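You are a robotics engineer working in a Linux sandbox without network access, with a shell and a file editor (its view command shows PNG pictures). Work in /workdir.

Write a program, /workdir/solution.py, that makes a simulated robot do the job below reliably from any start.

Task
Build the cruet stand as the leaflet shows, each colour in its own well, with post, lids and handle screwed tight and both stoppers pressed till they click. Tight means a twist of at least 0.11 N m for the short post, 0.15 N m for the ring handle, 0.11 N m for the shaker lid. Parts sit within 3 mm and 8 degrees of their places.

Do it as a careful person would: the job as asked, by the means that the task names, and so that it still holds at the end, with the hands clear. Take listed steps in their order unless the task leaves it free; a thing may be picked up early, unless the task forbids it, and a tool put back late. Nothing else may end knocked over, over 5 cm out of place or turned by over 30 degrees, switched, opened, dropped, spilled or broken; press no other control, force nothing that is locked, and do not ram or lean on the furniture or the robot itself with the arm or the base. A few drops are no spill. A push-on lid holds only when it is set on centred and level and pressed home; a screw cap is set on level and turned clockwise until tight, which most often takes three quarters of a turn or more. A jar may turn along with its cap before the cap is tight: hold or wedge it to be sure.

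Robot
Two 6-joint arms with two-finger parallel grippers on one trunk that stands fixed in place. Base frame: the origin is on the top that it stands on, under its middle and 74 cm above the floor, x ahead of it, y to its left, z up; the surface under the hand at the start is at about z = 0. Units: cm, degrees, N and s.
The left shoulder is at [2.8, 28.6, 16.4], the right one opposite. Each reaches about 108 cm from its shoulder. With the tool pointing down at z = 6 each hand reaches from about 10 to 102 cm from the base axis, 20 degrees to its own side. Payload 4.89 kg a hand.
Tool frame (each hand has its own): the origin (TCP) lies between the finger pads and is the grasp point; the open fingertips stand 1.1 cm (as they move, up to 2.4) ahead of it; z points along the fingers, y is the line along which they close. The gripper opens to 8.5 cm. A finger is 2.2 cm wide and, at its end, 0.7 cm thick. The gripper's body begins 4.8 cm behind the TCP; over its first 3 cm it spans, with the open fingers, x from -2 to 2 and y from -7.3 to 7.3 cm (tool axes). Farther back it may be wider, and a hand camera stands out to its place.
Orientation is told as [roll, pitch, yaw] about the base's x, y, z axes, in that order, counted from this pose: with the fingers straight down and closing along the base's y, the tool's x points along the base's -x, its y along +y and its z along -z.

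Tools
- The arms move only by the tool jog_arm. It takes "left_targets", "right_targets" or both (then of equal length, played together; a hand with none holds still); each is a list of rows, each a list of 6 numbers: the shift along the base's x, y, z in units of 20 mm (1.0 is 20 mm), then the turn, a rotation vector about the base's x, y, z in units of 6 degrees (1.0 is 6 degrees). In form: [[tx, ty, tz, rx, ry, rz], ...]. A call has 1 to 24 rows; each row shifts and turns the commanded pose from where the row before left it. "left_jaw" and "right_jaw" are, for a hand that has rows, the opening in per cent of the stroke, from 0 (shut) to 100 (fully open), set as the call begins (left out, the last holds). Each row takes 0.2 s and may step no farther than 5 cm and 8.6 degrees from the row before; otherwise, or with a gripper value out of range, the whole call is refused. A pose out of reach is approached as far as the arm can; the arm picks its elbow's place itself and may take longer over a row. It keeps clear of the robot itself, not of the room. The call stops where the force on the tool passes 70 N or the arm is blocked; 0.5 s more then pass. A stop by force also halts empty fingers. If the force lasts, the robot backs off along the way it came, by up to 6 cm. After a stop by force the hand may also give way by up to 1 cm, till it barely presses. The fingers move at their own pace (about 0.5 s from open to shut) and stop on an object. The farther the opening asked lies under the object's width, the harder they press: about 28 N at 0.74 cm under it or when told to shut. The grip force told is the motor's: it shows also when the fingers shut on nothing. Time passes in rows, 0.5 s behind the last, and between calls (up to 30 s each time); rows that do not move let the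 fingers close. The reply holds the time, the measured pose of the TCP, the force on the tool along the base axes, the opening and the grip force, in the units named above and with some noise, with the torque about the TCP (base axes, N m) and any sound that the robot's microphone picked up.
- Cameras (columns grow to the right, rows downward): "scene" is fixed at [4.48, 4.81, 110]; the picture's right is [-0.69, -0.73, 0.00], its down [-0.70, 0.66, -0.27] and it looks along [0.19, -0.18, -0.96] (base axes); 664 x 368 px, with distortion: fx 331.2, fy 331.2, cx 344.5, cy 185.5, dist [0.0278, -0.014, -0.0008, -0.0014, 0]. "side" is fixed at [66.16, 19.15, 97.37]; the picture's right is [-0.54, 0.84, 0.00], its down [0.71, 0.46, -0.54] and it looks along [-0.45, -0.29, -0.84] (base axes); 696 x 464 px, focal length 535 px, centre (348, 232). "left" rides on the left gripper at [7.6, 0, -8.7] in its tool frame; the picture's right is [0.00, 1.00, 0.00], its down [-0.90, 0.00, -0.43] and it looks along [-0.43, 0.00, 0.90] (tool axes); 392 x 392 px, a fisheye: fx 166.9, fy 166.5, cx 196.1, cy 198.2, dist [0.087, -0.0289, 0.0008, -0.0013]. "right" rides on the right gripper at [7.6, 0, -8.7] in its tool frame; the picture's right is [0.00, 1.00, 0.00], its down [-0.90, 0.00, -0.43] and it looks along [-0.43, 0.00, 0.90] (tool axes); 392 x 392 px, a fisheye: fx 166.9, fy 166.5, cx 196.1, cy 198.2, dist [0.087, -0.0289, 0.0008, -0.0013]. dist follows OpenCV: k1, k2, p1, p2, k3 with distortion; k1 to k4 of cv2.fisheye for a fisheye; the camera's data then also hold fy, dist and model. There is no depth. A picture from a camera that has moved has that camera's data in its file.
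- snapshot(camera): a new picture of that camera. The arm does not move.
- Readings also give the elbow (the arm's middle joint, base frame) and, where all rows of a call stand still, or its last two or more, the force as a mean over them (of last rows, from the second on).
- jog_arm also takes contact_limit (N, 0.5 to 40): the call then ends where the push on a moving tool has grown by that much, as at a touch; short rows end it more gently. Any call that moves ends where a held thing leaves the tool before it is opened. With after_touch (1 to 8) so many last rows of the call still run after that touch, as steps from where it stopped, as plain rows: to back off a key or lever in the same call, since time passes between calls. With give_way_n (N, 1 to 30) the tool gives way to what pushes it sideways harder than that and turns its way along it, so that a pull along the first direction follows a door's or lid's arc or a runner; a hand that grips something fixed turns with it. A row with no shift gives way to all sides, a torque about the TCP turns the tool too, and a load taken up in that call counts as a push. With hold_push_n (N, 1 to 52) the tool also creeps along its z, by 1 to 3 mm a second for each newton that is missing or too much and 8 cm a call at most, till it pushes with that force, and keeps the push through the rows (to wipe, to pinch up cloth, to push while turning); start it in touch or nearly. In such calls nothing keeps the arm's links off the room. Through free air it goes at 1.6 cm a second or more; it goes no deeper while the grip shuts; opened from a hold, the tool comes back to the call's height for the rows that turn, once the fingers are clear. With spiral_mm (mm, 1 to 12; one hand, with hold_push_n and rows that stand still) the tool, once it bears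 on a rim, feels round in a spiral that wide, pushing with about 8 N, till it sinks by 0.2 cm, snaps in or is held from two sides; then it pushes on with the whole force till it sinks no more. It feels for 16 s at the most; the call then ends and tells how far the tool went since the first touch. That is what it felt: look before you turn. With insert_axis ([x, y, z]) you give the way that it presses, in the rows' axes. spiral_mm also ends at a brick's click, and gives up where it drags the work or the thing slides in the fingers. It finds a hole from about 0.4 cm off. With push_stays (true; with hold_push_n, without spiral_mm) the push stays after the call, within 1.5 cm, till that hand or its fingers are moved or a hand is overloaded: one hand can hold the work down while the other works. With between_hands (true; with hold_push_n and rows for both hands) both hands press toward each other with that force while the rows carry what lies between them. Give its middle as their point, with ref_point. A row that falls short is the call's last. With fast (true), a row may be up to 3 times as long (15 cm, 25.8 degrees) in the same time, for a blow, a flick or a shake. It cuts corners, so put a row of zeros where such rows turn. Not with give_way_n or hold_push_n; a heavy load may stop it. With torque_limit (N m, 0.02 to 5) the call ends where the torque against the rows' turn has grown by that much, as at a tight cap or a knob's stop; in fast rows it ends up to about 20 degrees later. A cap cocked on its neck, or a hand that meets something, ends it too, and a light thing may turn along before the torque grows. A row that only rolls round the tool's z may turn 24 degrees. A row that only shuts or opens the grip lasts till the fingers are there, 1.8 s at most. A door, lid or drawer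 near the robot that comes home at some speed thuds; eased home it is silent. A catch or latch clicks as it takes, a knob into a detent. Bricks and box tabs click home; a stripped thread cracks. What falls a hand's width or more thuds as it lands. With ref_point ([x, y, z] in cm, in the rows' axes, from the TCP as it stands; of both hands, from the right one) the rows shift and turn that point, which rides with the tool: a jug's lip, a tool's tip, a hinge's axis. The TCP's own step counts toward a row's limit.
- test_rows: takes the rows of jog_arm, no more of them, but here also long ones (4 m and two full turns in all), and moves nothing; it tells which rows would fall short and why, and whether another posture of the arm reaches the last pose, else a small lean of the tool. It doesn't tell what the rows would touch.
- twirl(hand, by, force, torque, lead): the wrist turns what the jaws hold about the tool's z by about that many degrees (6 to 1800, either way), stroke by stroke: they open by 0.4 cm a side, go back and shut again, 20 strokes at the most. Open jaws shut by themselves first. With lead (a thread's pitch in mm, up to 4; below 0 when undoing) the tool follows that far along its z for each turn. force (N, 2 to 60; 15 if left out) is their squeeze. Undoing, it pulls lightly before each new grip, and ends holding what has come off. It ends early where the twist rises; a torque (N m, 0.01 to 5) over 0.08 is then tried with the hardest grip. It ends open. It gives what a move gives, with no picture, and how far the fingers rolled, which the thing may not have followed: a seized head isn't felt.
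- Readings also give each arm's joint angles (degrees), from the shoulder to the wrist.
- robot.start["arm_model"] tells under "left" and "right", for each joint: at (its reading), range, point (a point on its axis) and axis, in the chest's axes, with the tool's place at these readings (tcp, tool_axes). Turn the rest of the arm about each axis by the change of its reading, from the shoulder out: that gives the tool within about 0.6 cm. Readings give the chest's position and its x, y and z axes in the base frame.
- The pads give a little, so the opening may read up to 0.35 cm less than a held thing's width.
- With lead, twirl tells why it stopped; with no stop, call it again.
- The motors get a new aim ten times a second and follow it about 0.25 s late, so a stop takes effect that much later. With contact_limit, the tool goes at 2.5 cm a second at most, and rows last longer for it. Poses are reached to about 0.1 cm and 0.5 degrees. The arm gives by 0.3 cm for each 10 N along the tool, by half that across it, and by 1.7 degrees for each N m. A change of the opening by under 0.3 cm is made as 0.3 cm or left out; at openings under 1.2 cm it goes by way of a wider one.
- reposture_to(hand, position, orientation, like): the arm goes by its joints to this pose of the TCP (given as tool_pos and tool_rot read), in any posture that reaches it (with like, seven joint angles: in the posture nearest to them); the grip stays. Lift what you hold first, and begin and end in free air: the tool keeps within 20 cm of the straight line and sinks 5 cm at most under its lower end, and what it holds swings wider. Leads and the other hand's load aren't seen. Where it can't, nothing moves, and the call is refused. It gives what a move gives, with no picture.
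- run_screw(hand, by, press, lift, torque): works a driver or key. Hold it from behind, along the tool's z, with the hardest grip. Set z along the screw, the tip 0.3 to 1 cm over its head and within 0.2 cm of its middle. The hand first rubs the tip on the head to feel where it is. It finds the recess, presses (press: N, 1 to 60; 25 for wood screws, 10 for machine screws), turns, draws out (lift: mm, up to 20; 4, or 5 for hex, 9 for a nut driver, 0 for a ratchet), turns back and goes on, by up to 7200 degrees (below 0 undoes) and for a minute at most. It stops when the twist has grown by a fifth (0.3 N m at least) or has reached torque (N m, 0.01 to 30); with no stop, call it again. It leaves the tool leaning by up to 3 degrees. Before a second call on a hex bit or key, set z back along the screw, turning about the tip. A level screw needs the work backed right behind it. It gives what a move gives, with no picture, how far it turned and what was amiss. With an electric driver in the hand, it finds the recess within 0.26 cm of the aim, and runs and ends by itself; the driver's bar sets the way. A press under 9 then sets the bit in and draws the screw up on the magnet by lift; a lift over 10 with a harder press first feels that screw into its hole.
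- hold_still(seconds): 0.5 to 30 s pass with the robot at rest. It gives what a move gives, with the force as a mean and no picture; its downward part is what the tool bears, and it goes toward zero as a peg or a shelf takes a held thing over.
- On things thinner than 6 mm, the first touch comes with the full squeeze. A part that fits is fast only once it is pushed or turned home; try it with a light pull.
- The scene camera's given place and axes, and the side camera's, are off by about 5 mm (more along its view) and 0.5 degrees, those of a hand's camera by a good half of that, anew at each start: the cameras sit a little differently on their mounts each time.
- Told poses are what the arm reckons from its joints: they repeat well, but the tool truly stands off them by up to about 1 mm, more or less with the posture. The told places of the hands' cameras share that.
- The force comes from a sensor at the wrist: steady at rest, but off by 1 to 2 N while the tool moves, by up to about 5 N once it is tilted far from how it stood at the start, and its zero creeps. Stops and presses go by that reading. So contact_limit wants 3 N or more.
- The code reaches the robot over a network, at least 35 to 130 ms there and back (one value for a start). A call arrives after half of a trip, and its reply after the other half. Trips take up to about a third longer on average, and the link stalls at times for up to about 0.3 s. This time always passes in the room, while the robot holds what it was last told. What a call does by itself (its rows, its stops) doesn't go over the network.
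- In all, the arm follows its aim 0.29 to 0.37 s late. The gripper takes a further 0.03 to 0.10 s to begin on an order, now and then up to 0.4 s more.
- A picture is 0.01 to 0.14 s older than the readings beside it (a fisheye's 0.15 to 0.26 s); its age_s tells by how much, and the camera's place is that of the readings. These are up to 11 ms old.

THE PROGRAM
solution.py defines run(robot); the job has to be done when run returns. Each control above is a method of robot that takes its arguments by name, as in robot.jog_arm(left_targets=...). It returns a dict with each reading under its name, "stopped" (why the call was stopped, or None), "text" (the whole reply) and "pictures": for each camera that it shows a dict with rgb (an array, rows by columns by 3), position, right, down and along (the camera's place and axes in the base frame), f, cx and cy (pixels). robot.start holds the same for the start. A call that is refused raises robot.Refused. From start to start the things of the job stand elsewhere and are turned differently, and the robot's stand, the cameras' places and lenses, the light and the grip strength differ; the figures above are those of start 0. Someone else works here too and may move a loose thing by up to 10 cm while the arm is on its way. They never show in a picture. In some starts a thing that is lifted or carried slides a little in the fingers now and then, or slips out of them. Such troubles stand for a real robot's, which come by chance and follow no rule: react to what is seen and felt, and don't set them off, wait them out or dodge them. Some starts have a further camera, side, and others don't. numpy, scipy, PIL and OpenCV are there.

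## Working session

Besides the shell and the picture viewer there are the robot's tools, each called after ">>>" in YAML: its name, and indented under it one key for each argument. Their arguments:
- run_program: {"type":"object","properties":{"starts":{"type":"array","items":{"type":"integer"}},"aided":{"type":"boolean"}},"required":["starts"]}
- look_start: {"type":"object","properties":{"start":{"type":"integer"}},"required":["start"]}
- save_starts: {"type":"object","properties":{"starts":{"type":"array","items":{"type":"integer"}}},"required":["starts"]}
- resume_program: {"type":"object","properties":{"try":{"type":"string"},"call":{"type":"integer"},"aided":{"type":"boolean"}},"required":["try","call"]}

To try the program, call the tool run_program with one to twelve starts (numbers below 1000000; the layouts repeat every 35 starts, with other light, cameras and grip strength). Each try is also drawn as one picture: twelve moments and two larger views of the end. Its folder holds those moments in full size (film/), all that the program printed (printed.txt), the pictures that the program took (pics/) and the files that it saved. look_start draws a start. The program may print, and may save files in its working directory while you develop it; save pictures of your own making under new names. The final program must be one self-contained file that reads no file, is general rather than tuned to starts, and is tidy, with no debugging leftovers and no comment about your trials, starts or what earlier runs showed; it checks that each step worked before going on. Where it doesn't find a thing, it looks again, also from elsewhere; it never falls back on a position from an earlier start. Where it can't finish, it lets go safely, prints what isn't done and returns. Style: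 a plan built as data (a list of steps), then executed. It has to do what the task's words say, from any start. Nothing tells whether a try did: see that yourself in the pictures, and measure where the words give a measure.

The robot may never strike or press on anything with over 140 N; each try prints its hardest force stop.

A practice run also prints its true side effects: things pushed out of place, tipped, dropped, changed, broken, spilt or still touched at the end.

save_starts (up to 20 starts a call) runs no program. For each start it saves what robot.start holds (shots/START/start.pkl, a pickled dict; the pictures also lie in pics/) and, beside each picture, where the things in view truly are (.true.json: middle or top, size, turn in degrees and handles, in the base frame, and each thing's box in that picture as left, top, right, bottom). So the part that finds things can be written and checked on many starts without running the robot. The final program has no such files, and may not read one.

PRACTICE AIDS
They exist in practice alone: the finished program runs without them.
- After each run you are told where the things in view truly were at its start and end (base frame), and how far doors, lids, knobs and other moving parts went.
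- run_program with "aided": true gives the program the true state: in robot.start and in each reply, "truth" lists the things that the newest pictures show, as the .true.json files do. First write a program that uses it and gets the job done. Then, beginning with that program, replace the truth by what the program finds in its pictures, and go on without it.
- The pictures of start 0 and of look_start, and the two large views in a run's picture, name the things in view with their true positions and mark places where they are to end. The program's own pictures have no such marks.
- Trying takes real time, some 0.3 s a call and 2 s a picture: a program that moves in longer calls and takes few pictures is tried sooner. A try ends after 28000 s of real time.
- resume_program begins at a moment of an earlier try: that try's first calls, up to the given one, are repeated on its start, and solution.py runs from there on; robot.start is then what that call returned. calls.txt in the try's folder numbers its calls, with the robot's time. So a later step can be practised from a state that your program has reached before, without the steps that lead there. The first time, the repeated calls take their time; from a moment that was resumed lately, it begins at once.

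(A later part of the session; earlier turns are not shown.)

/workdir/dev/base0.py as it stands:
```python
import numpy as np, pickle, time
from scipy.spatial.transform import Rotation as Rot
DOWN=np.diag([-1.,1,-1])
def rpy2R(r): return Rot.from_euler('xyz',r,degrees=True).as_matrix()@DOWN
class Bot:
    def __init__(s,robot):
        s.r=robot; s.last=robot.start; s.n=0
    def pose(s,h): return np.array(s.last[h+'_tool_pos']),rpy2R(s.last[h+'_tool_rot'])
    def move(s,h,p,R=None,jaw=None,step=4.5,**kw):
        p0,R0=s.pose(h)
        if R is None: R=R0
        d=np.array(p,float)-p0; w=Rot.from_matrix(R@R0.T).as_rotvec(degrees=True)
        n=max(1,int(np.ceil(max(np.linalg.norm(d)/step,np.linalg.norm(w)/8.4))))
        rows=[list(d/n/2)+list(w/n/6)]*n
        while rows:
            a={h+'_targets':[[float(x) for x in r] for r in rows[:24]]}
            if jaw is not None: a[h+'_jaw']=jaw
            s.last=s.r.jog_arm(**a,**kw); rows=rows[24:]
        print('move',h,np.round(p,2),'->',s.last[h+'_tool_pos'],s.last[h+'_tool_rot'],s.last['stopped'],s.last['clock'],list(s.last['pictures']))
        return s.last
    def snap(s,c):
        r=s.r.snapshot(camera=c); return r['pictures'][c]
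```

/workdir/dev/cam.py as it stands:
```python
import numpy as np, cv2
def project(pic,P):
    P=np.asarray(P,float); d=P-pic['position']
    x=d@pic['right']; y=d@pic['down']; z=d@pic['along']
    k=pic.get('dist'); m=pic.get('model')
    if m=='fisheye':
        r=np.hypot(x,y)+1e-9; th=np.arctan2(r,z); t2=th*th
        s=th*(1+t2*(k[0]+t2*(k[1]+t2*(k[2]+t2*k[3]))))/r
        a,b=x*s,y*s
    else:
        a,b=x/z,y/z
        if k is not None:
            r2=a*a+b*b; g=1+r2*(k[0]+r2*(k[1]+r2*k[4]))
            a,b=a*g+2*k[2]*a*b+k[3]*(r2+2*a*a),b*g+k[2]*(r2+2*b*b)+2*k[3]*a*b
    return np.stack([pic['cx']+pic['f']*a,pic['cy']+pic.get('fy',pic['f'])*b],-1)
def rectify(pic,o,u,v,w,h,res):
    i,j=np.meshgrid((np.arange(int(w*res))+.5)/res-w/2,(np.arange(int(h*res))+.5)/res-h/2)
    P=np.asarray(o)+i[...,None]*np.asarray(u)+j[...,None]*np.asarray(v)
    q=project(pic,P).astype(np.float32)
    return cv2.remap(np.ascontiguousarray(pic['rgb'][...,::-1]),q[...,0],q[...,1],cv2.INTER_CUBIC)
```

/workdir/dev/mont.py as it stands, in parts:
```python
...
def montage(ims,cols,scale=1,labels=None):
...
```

View /workdir/tmp/m.png

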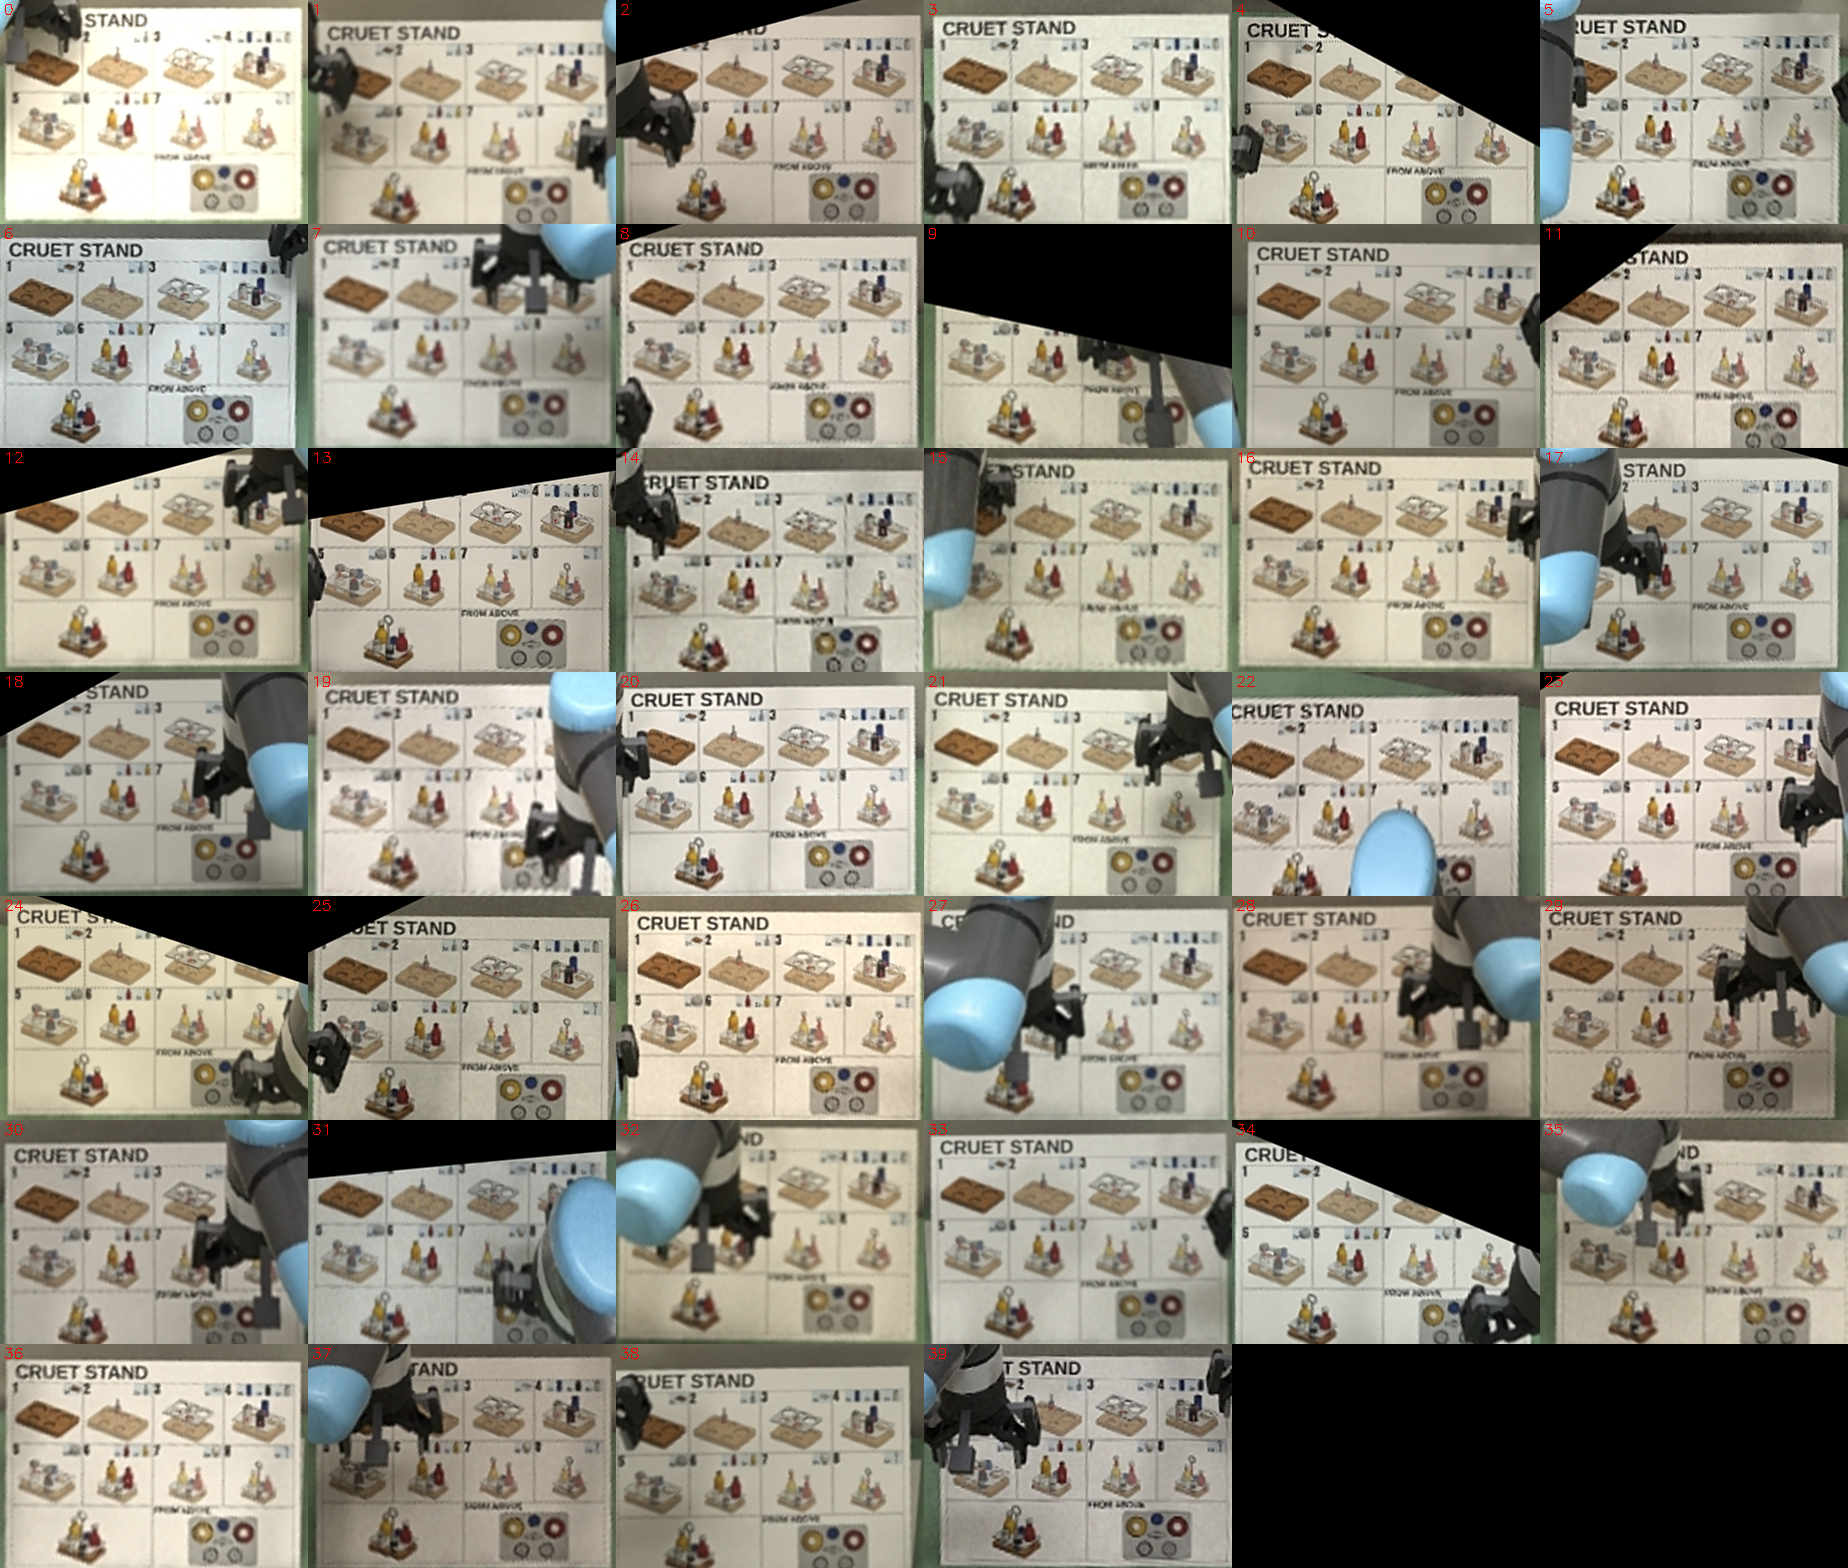

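View /workdir/runs/003_start0/film.png

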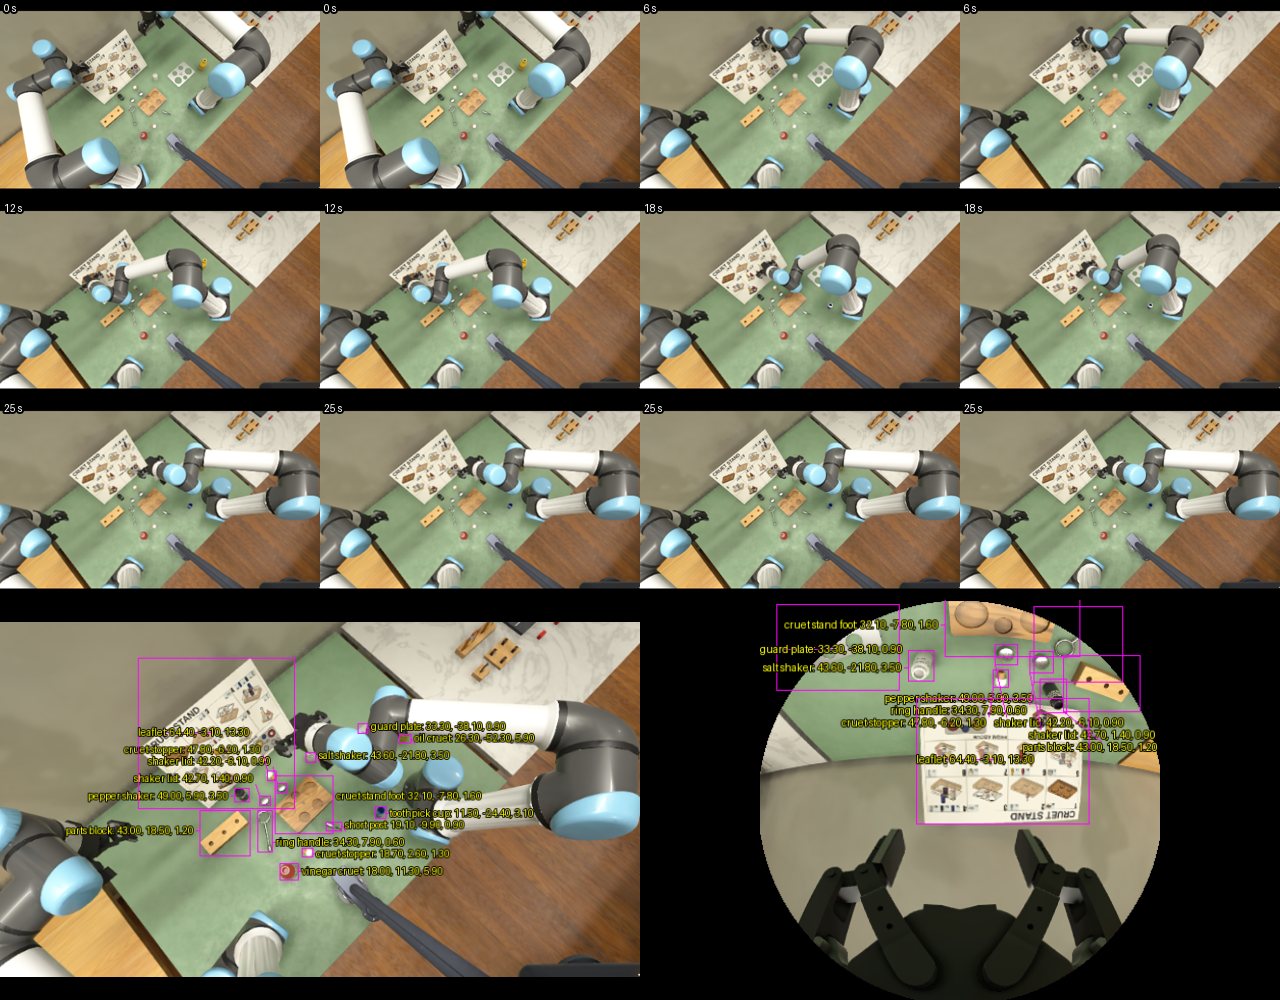

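```bash
cd /workdir; cat dev/base0.py > solution.py; cat >> solution.py <<'E'
def run(robot):
    b=Bot(robot)
    T=robot.start['truth']
    print(T)
    b.move('right',[35,-50,35])
    b.move('left',[45,25,35])
    pics={}
    def view(h,name,c,dist,pitch,yaw,off=0):
        R=rpy2R([0,pitch,yaw])
        al=R@np.array([-0.43,0,0.903]); dn=R@np.array([-0.903,0,-0.43])
        cam=np.array(c)-(al*np.cos(np.radians(off))-dn*np.sin(np.radians(off)))*dist
        p=cam-R@np.array([7.6,0,-8.7])
        p0,R0=b.pose(h)
        b.move(h,[p0[0],p0[1],max(p0[2],20)]); b.move(h,[p[0],p[1],max(p[2],20)],R); b.move(h,p,R)
        b.last=robot.hold_still(seconds=0.8)
        pics.setdefault(name,[]).append(b.snap(h))
    for n,c,d in (('block',[43,18.5,2.4],14),('handle',[34.3,7.9,.6],13.5),('stop2',[18.7,2.6,1.3],13),('lid2',[42.7,1.4,1.7],13),('post',[19.1,-9.9,.9],13),('foot',[32.1,-7.8,2.2],14),('vin',[18,11.3,11],14),('pep',[49,5.9,7],13)):
        view('left',n,c,d,25.4,0)
    view('left','foot',[32.1,-7.8,2.2],18,0,0)
    view('left','foot',[32.1,-7.8,2.2],18,-25,-60)
    view('left','vin',[18,11.3,8],21,-35,-90)
    view('left','block',[43,18.5,2.4],17,-15,-90)
    view('left','stop2',[18.7,2.6,1.3],13.5,-15,10)
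    view('left','lid2',[42.7,1.4,1],14,-15,-20)
    p0,R0=b.pose('left'); b.move('left',[p0[0],p0[1],25]); b.move('left',[40,45,30],rpy2R([0,0,0]))
    for n,c,d in (('plate',[33.3,-38.1,.4],15),('salt',[43.6,-21.8,7],13),('cup',[11.5,-24.4,6],14)):
        view('right',n,c,d,25.4,0 if n!='cup' else 90)
    view('right','plate',[33.3,-38.1,.8],15,-25,0)
    view('right','salt',[43.6,-21.8,5],15,-35,30)
    view('right','post',[19.1,-9.9,.9],13.5,-10,90)
    view('right','foot',[32.1,-7.8,2.2],18,-30,70)
    pickle.dump(pics,open('close.pkl','wb'))
    print(b.last['text'])
E
```

```text
(no output)
```

>>> run_program:
  starts: [0]
  aided: true

```text
start 0: the program ran to its end; ended at 133 s after 109 calls; force stops 0; side effects: none; picture: runs/004_start0/film.png
truly, at the start (base frame, cm): cruet stand foot middle [32.1, -7.8, 1.6], turned -88.0 degrees; guard plate middle [33.3, -38.1, 0.9], turned 91.0 degrees; oil cruet middle [26.3, -52.3, 5.9], turned -41.0 degrees; vinegar cruet middle [18.0, 11.3, 5.9], turned -11.0 degrees; salt shaker middle [43.6, -21.8, 3.5], turned 21.0 degrees; pepper shaker middle [49.0, 5.9, 3.5], turned -46.0 degrees; toothpick cup middle [11.5, -24.4, 3.1], turned -57.0 degrees; short post middle [19.1, -9.9, 0.9], turned -156.0 degrees; ring handle middle [34.3, 7.9, 0.6], turned 60.0 degrees; shaker lid middle [42.2, -6.1, 0.9], turned 79.0 degrees; shaker lid middle [42.7, 1.4, 0.9], turned -152.0 degrees; cruet stopper middle [47.8, -6.2, 1.3], turned -176.0 degrees; cruet stopper middle [18.7, 2.6, 1.3], turned 33.0 degrees; leaflet middle [64.4, -3.1, 13.3], turned -87.0 degrees; parts block middle [43.0, 18.5, 1.2], turned -90.0 degrees
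truly, at the end (base frame, cm): cruet stand foot middle [32.1, -7.8, 1.6], turned -88.0 degrees; guard plate middle [38.8, -40.6, 0.9], turned 89.0 degrees; oil cruet middle [26.3, -52.3, 5.9], turned -41.0 degrees; vinegar cruet middle [18.0, 11.5, 5.9], turned -11.0 degrees; salt shaker middle [43.6, -21.8, 3.5], turned 21.0 degrees; pepper shaker middle [49.2, 5.8, 3.5], turned -46.0 degrees; toothpick cup middle [11.5, -24.4, 3.1], turned -57.0 degrees; short post middle [19.1, -9.9, 0.9], turned -156.0 degrees; ring handle middle [34.3, 7.9, 0.6], turned 60.0 degrees; shaker lid middle [42.2, -6.1, 0.9], turned 79.0 degrees; shaker lid middle [42.7, 1.4, 0.9], turned -152.0 degrees; cruet stopper middle [47.8, -6.2, 1.3], turned -176.0 degrees; cruet stopper middle [18.7, 2.6, 1.3], turned 33.0 degrees; parts block middle [43.0, 18.5, 1.2], turned -90.0 degrees; leaflet middle [64.4, -3.1, 13.3], turned -87.0 degrees
2.5 []
move right [ 36.42 -38.1    4.28] -> [36.42, -38.13, 4.28] [0.1, 25.3, -0.1] None 94.0 []
move right [ 36.43 -38.13  20.  ] -> [36.43, -38.12, 20.01] [0.0, 24.8, -0.1] None 96.8 []
move right [ 46.72 -21.8   20.  ] -> [46.74, -21.83, 19.91] [0.1, 25.4, 0.2] None 98.4 []
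move right [ 46.72 -21.8    8.88] -> [46.77, -21.8, 8.96] [0.1, 25.5, 0.2] None 99.6 []
move right [ 46.77 -21.8   20.  ] -> [46.71, -21.79, 20.02] [0.2, 25.2, 0.2] None 102.2 []
move right [ 11.5  -21.28  20.  ] -> [11.49, -21.29, 19.95] [-0.3, 25.7, 89.8] None 105.0 []
move right [ 11.5  -21.28   8.88] -> [11.53, -21.27, 8.88] [0.1, 25.9, 89.8] None 106.2 []
move right [ 11.52 -21.28  20.  ] -> [11.52, -21.25, 19.99] [0.1, 25.2, 90.0] None 108.8 []
move right [ 32.29 -38.1   20.  ] -> [31.81, -37.63, 20.02] [-1.1, -23.8, 2.4] None 111.8 []
move right [ 32.29 -38.1    5.68] -> [31.86, -37.67, 18.61] [-1.1, -23.8, 2.5] None 112.6 []
move right [ 31.85 -37.67  20.  ] -> [31.86, -37.68, 20.06] [-1.1, -23.8, 2.5] None 114.8 []
move right [ 42.01 -22.72  20.  ] -> [41.95, -22.74, 19.94] [0.4, -35.0, 29.6] None 116.5 []
move right [ 42.01 -22.72   9.63] -> [42.05, -22.7, 9.62] [-0.2, -35.1, 30.0] None 117.8 []
move right [ 42.04 -22.7   20.  ] -> [41.98, -22.67, 20.0] [-0.1, -35.1, 29.9] None 120.7 []
move right [19.1  -8.74 20.  ] -> [19.14, -8.76, 20.04] [-0.1, -9.7, 90.1] None 122.9 []
move right [19.1  -8.74  4.65] -> [19.1, -8.81, 4.63] [0.5, -10.2, 90.1] None 124.3 []
move right [19.11 -8.81 20.  ] -> [19.08, -8.71, 19.99] [0.2, -10.4, 90.0] None 127.1 []
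move right [ 30.77 -11.46  20.  ] -> [30.79, -11.44, 19.99] [0.0, -29.8, 70.1] None 129.3 []
move right [ 30.77 -11.46   8.67] -> [30.78, -11.53, 8.66] [0.0, -29.8, 70.1] None 131.3 []
clock: 132.7
left_tool_pos: [40.18, 44.97, 30.05]
left_tool_rot: [0.1, -0.2, -0.2]
left_wrist_force: [0.1, 0.1, 0.2]
left_mean force: [0.08, 0.02, 0.27]
left_wrist_torque: [-0.02, 0.01, 0.0]
left_width: 8.53
left_grip_force: 0.0
left_joint angles: [-28.0, -24.6, 0.0, 115.8, 91.5, 90.0, -28.1]
left_elbow: [-9.31, 33.11, 54.99]
right_tool_pos: [30.78, -11.52, 8.66]
right_tool_rot: [0.0, -29.8, 70.1]
right_wrist_force: [-2.0, 0.2, -0.9]
right_mean force: [-2.15, 0.31, -1.02]
right_wrist_torque: [0.04, -0.29, -0.07]
right_width: 8.53
right_grip_force: 0.1
right_joint angles: [14.4, -10.8, 0.0, 154.4, 161.5, 65.8, -51.8]
right_elbow: [-1.88, -43.29, 58.09]
chest position: [-0.01, 0.01, 16.4]
chest axes: [[1.0, 0.0, 0.0], [0.0, 1.0, 0.0], [0.0, 0.0, 1.0]]
```

```bash
cd /workdir; head -c 1500 runs/004_start0/printed.txt; echo; python3 - <<'E'
import sys; sys.path.insert(0,'/workdir/dev')
from cam import *; from mont import montage
import pickle
pics=pickle.load(open('/workdir/runs/004_start0/close.pkl','rb'))
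ims=[];lab=[]
for n,L in pics.items():
    for i,p in enumerate(L):
        ims.append(np.ascontiguousarray(p['rgb'][:,:,::-1])); lab.append(f'{n}{i}')
cv2.imwrite('/workdir/tmp/m.png',montage(ims,5,1,lab))
E
```

```text
[{'name': 'cruet stand foot', 'centre': [32.1, -7.8, 1.6], 'size': [17.6, 12.4, 3.2], 'yaw': -88.0, 'tilt': 0, 'foot_top_z': [0.0, 3.2]}, {'name': 'guard plate', 'centre': [33.3, -38.1, 0.9], 'size': [17.6, 12.4, 1.8], 'yaw': 91.0, 'tilt': 0, 'foot_top_z': [0.0, 1.8], 'handles': [[33.3, -38.1, 1.1]]}, {'name': 'oil cruet', 'centre': [26.3, -52.3, 5.9], 'size': [5.0, 5.0, 11.8], 'yaw': -41.0, 'tilt': 0, 'foot_top_z': [0.0, 11.8]}, {'name': 'vinegar cruet', 'centre': [18.0, 11.3, 5.9], 'size': [5.0, 5.0, 11.8], 'yaw': -11.0, 'tilt': 0, 'foot_top_z': [0.0, 11.8]}, {'name': 'salt shaker', 'centre': [43.6, -21.8, 3.5], 'size': [3.4, 3.4, 7.0], 'yaw': 21.0, 'tilt': 0, 'foot_top_z': [0.0, 7.0]}, {'name': 'pepper shaker', 'centre': [49.0, 5.9, 3.5], 'size': [3.4, 3.4, 7.0], 'yaw': -46.0, 'tilt': 0, 'foot_top_z': [0.0, 7.0]}, {'name': 'toothpick cup', 'centre': [11.5, -24.4, 3.1], 'size': [2.8, 2.8, 6.2], 'yaw': -57.0, 'tilt': 0, 'foot_top_z': [0.0, 6.2]}, {'name': 'short post', 'centre': [19.1, -9.9, 0.9], 'size': [1.8, 1.8, 5.4], 'yaw': -156.0, 'tilt': 90, 'foot_top_z': [0.0, 1.8]}, {'name': 'ring handle', 'centre': [34.3, 7.9, 0.6], 'size': [4.8, 1.5, 14.5], 'yaw': 60.0, 'tilt': 92, 'foot_top_z': [-0.4, 1.5]}, {'name': 'shaker lid', 'centre': [42.2, -6.1, 0.9], 'size': [3.3, 3.3, 1.7], 'yaw': 79.0, 'tilt': 0, 'foot_top_z': [0.0, 1.7]}, {'name': 'shaker lid', 'centre': [42.7, 1.4, 0.9], 'size': [3.3, 3.3, 1.7], 'yaw': -152.0, 'tilt': 0, 'foot_top_z': [0.0, 1.7]}, {'name': 'cruet sto
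```

View /workdir/tmp/m.png

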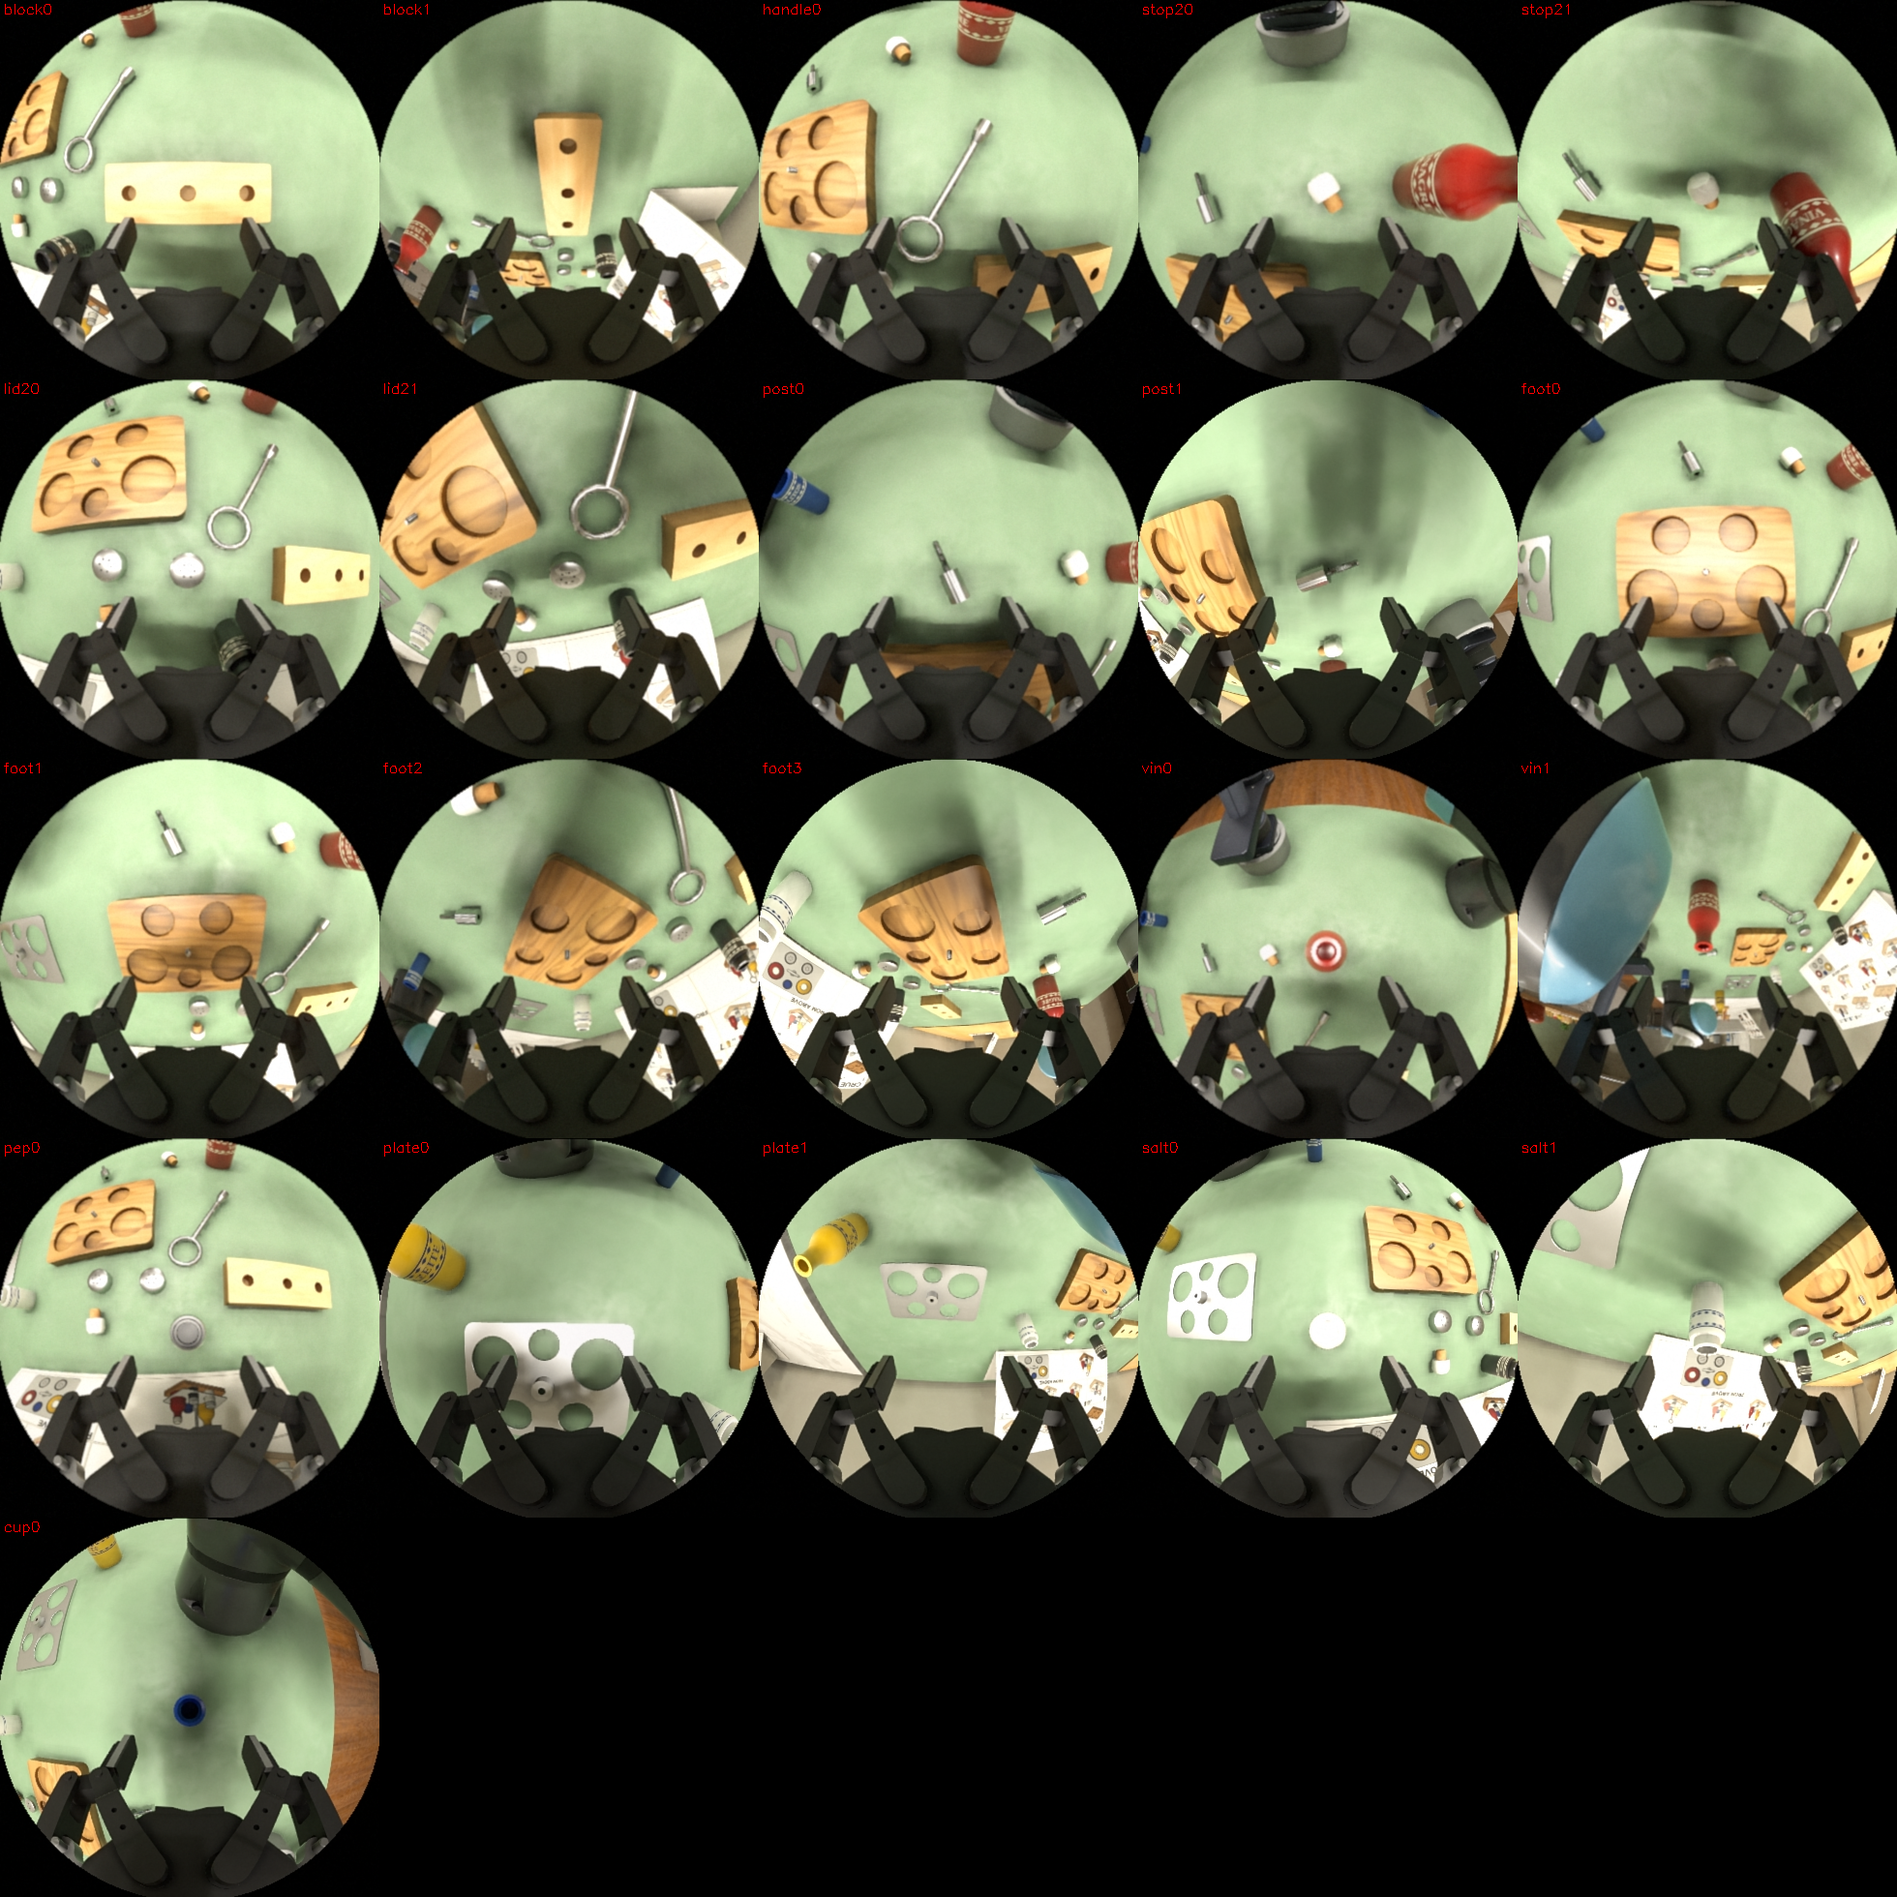

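```bash
cd /workdir; cat >> dev/cam.py <<'E'
def grid(im,res,step=1.0,col=(255,0,255)):
    im=im.copy(); h,w=im.shape[:2]; o=im.copy()
    for k in range(-40,41):
        x=int(round(w/2+k*step*res-.5)); y=int(round(h/2+k*step*res-.5))
        cv2.line(o,(x,0),(x,h),col if k else (255,0,0),1); cv2.line(o,(0,y),(w,y),col if k else (255,0,0),1)
    return cv2.addWeighted(im,.7,o,.3,0)
def ax(deg): a=np.radians(deg); return np.array([np.cos(a),np.sin(a),0])
E
python3 - <<'E'
import sys; sys.path.insert(0,'/workdir/dev')
from cam import *; from mont import montage
import pickle
pics=pickle.load(open('/workdir/runs/004_start0/close.pkl','rb'))
ims=[]
def top(p,c,yaw,w,h,res): return grid(rectify(p,c,ax(yaw),-ax(yaw+90),w,h,res),res)
ims.append(top(pics['foot'][0],[32.1,-7.8,1.8],-88,20,15,48))
ims.append(top(pics['foot'][1],[32.1,-7.8,1.8],-88,20,15,48))
ims.append(top(pics['plate'][0],[38.8,-40.6,.3],89,20,15,48))
ims.append(top(pics['plate'][1],[38.8,-40.6,.3],89,20,15,48))
cv2.imwrite('/workdir/tmp/m.png',montage(ims,2,1))
ims=[]
ims.append(top(pics['block'][0],[43,18.5,2.4],-90,19,7,50))
ims.append(top(pics['handle'][0],[34.3,7.9,.6],150,19,7,50))
a=top(pics['post'][0],[19.1,-9.9,.9],-156,6.3,7,50); b=top(pics['post'][1],[19.1,-9.9,.9],-156,6.3,7,50); c=top(pics['foot'][3],[19.1,-9.9,.9],-156,6.3,7,50)
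ims.append(np.hstack([a,b,c]))
a=top(pics['stop2'][0],[18.7,2.6,1.25],33,6.3,7,50); b=top(pics['stop2'][1],[18.7,2.6,1.25],33,6.3,7,50); c=top(pics['lid2'][0],[42.7,1.4,1.4],0,6.3,7,50)
ims.append(np.hstack([a,b,c]))
def side(p,c,w,h,res):
    d=np.array(c)-p['position']; d[2]=0; d/=np.linalg.norm(d); u=np.array([d[1],-d[0],0])
    return grid(rectify(p,c,u,[0,0,-1],w,h,res),res)
ims.append(np.hstack([side(pics['vin'][1],[18,11.4,6],6.3,15,50),side(pics['salt'][1],[43.6,-21.8,4],6.3,15,50),side(pics['lid2'][1],[42.7,1.4,1],6.3,15,50)]))
ims.append(np.hstack([side(pics['foot'][2],[32.1,-7.8,2],6.3,15,50),side(pics['plate'][1],[26.3,-52.3,6],6.3,15,50),side(pics['post'][0],[11.5,-24.4,3],6.3,15,50)]))
cv2.imwrite('/workdir/tmp/m2.png',np.vstack([montage(ims[:4],2,1),cv2.resize(montage(ims[4:],2,1),(1900,750))]))
E
```

```text
(no output)
```

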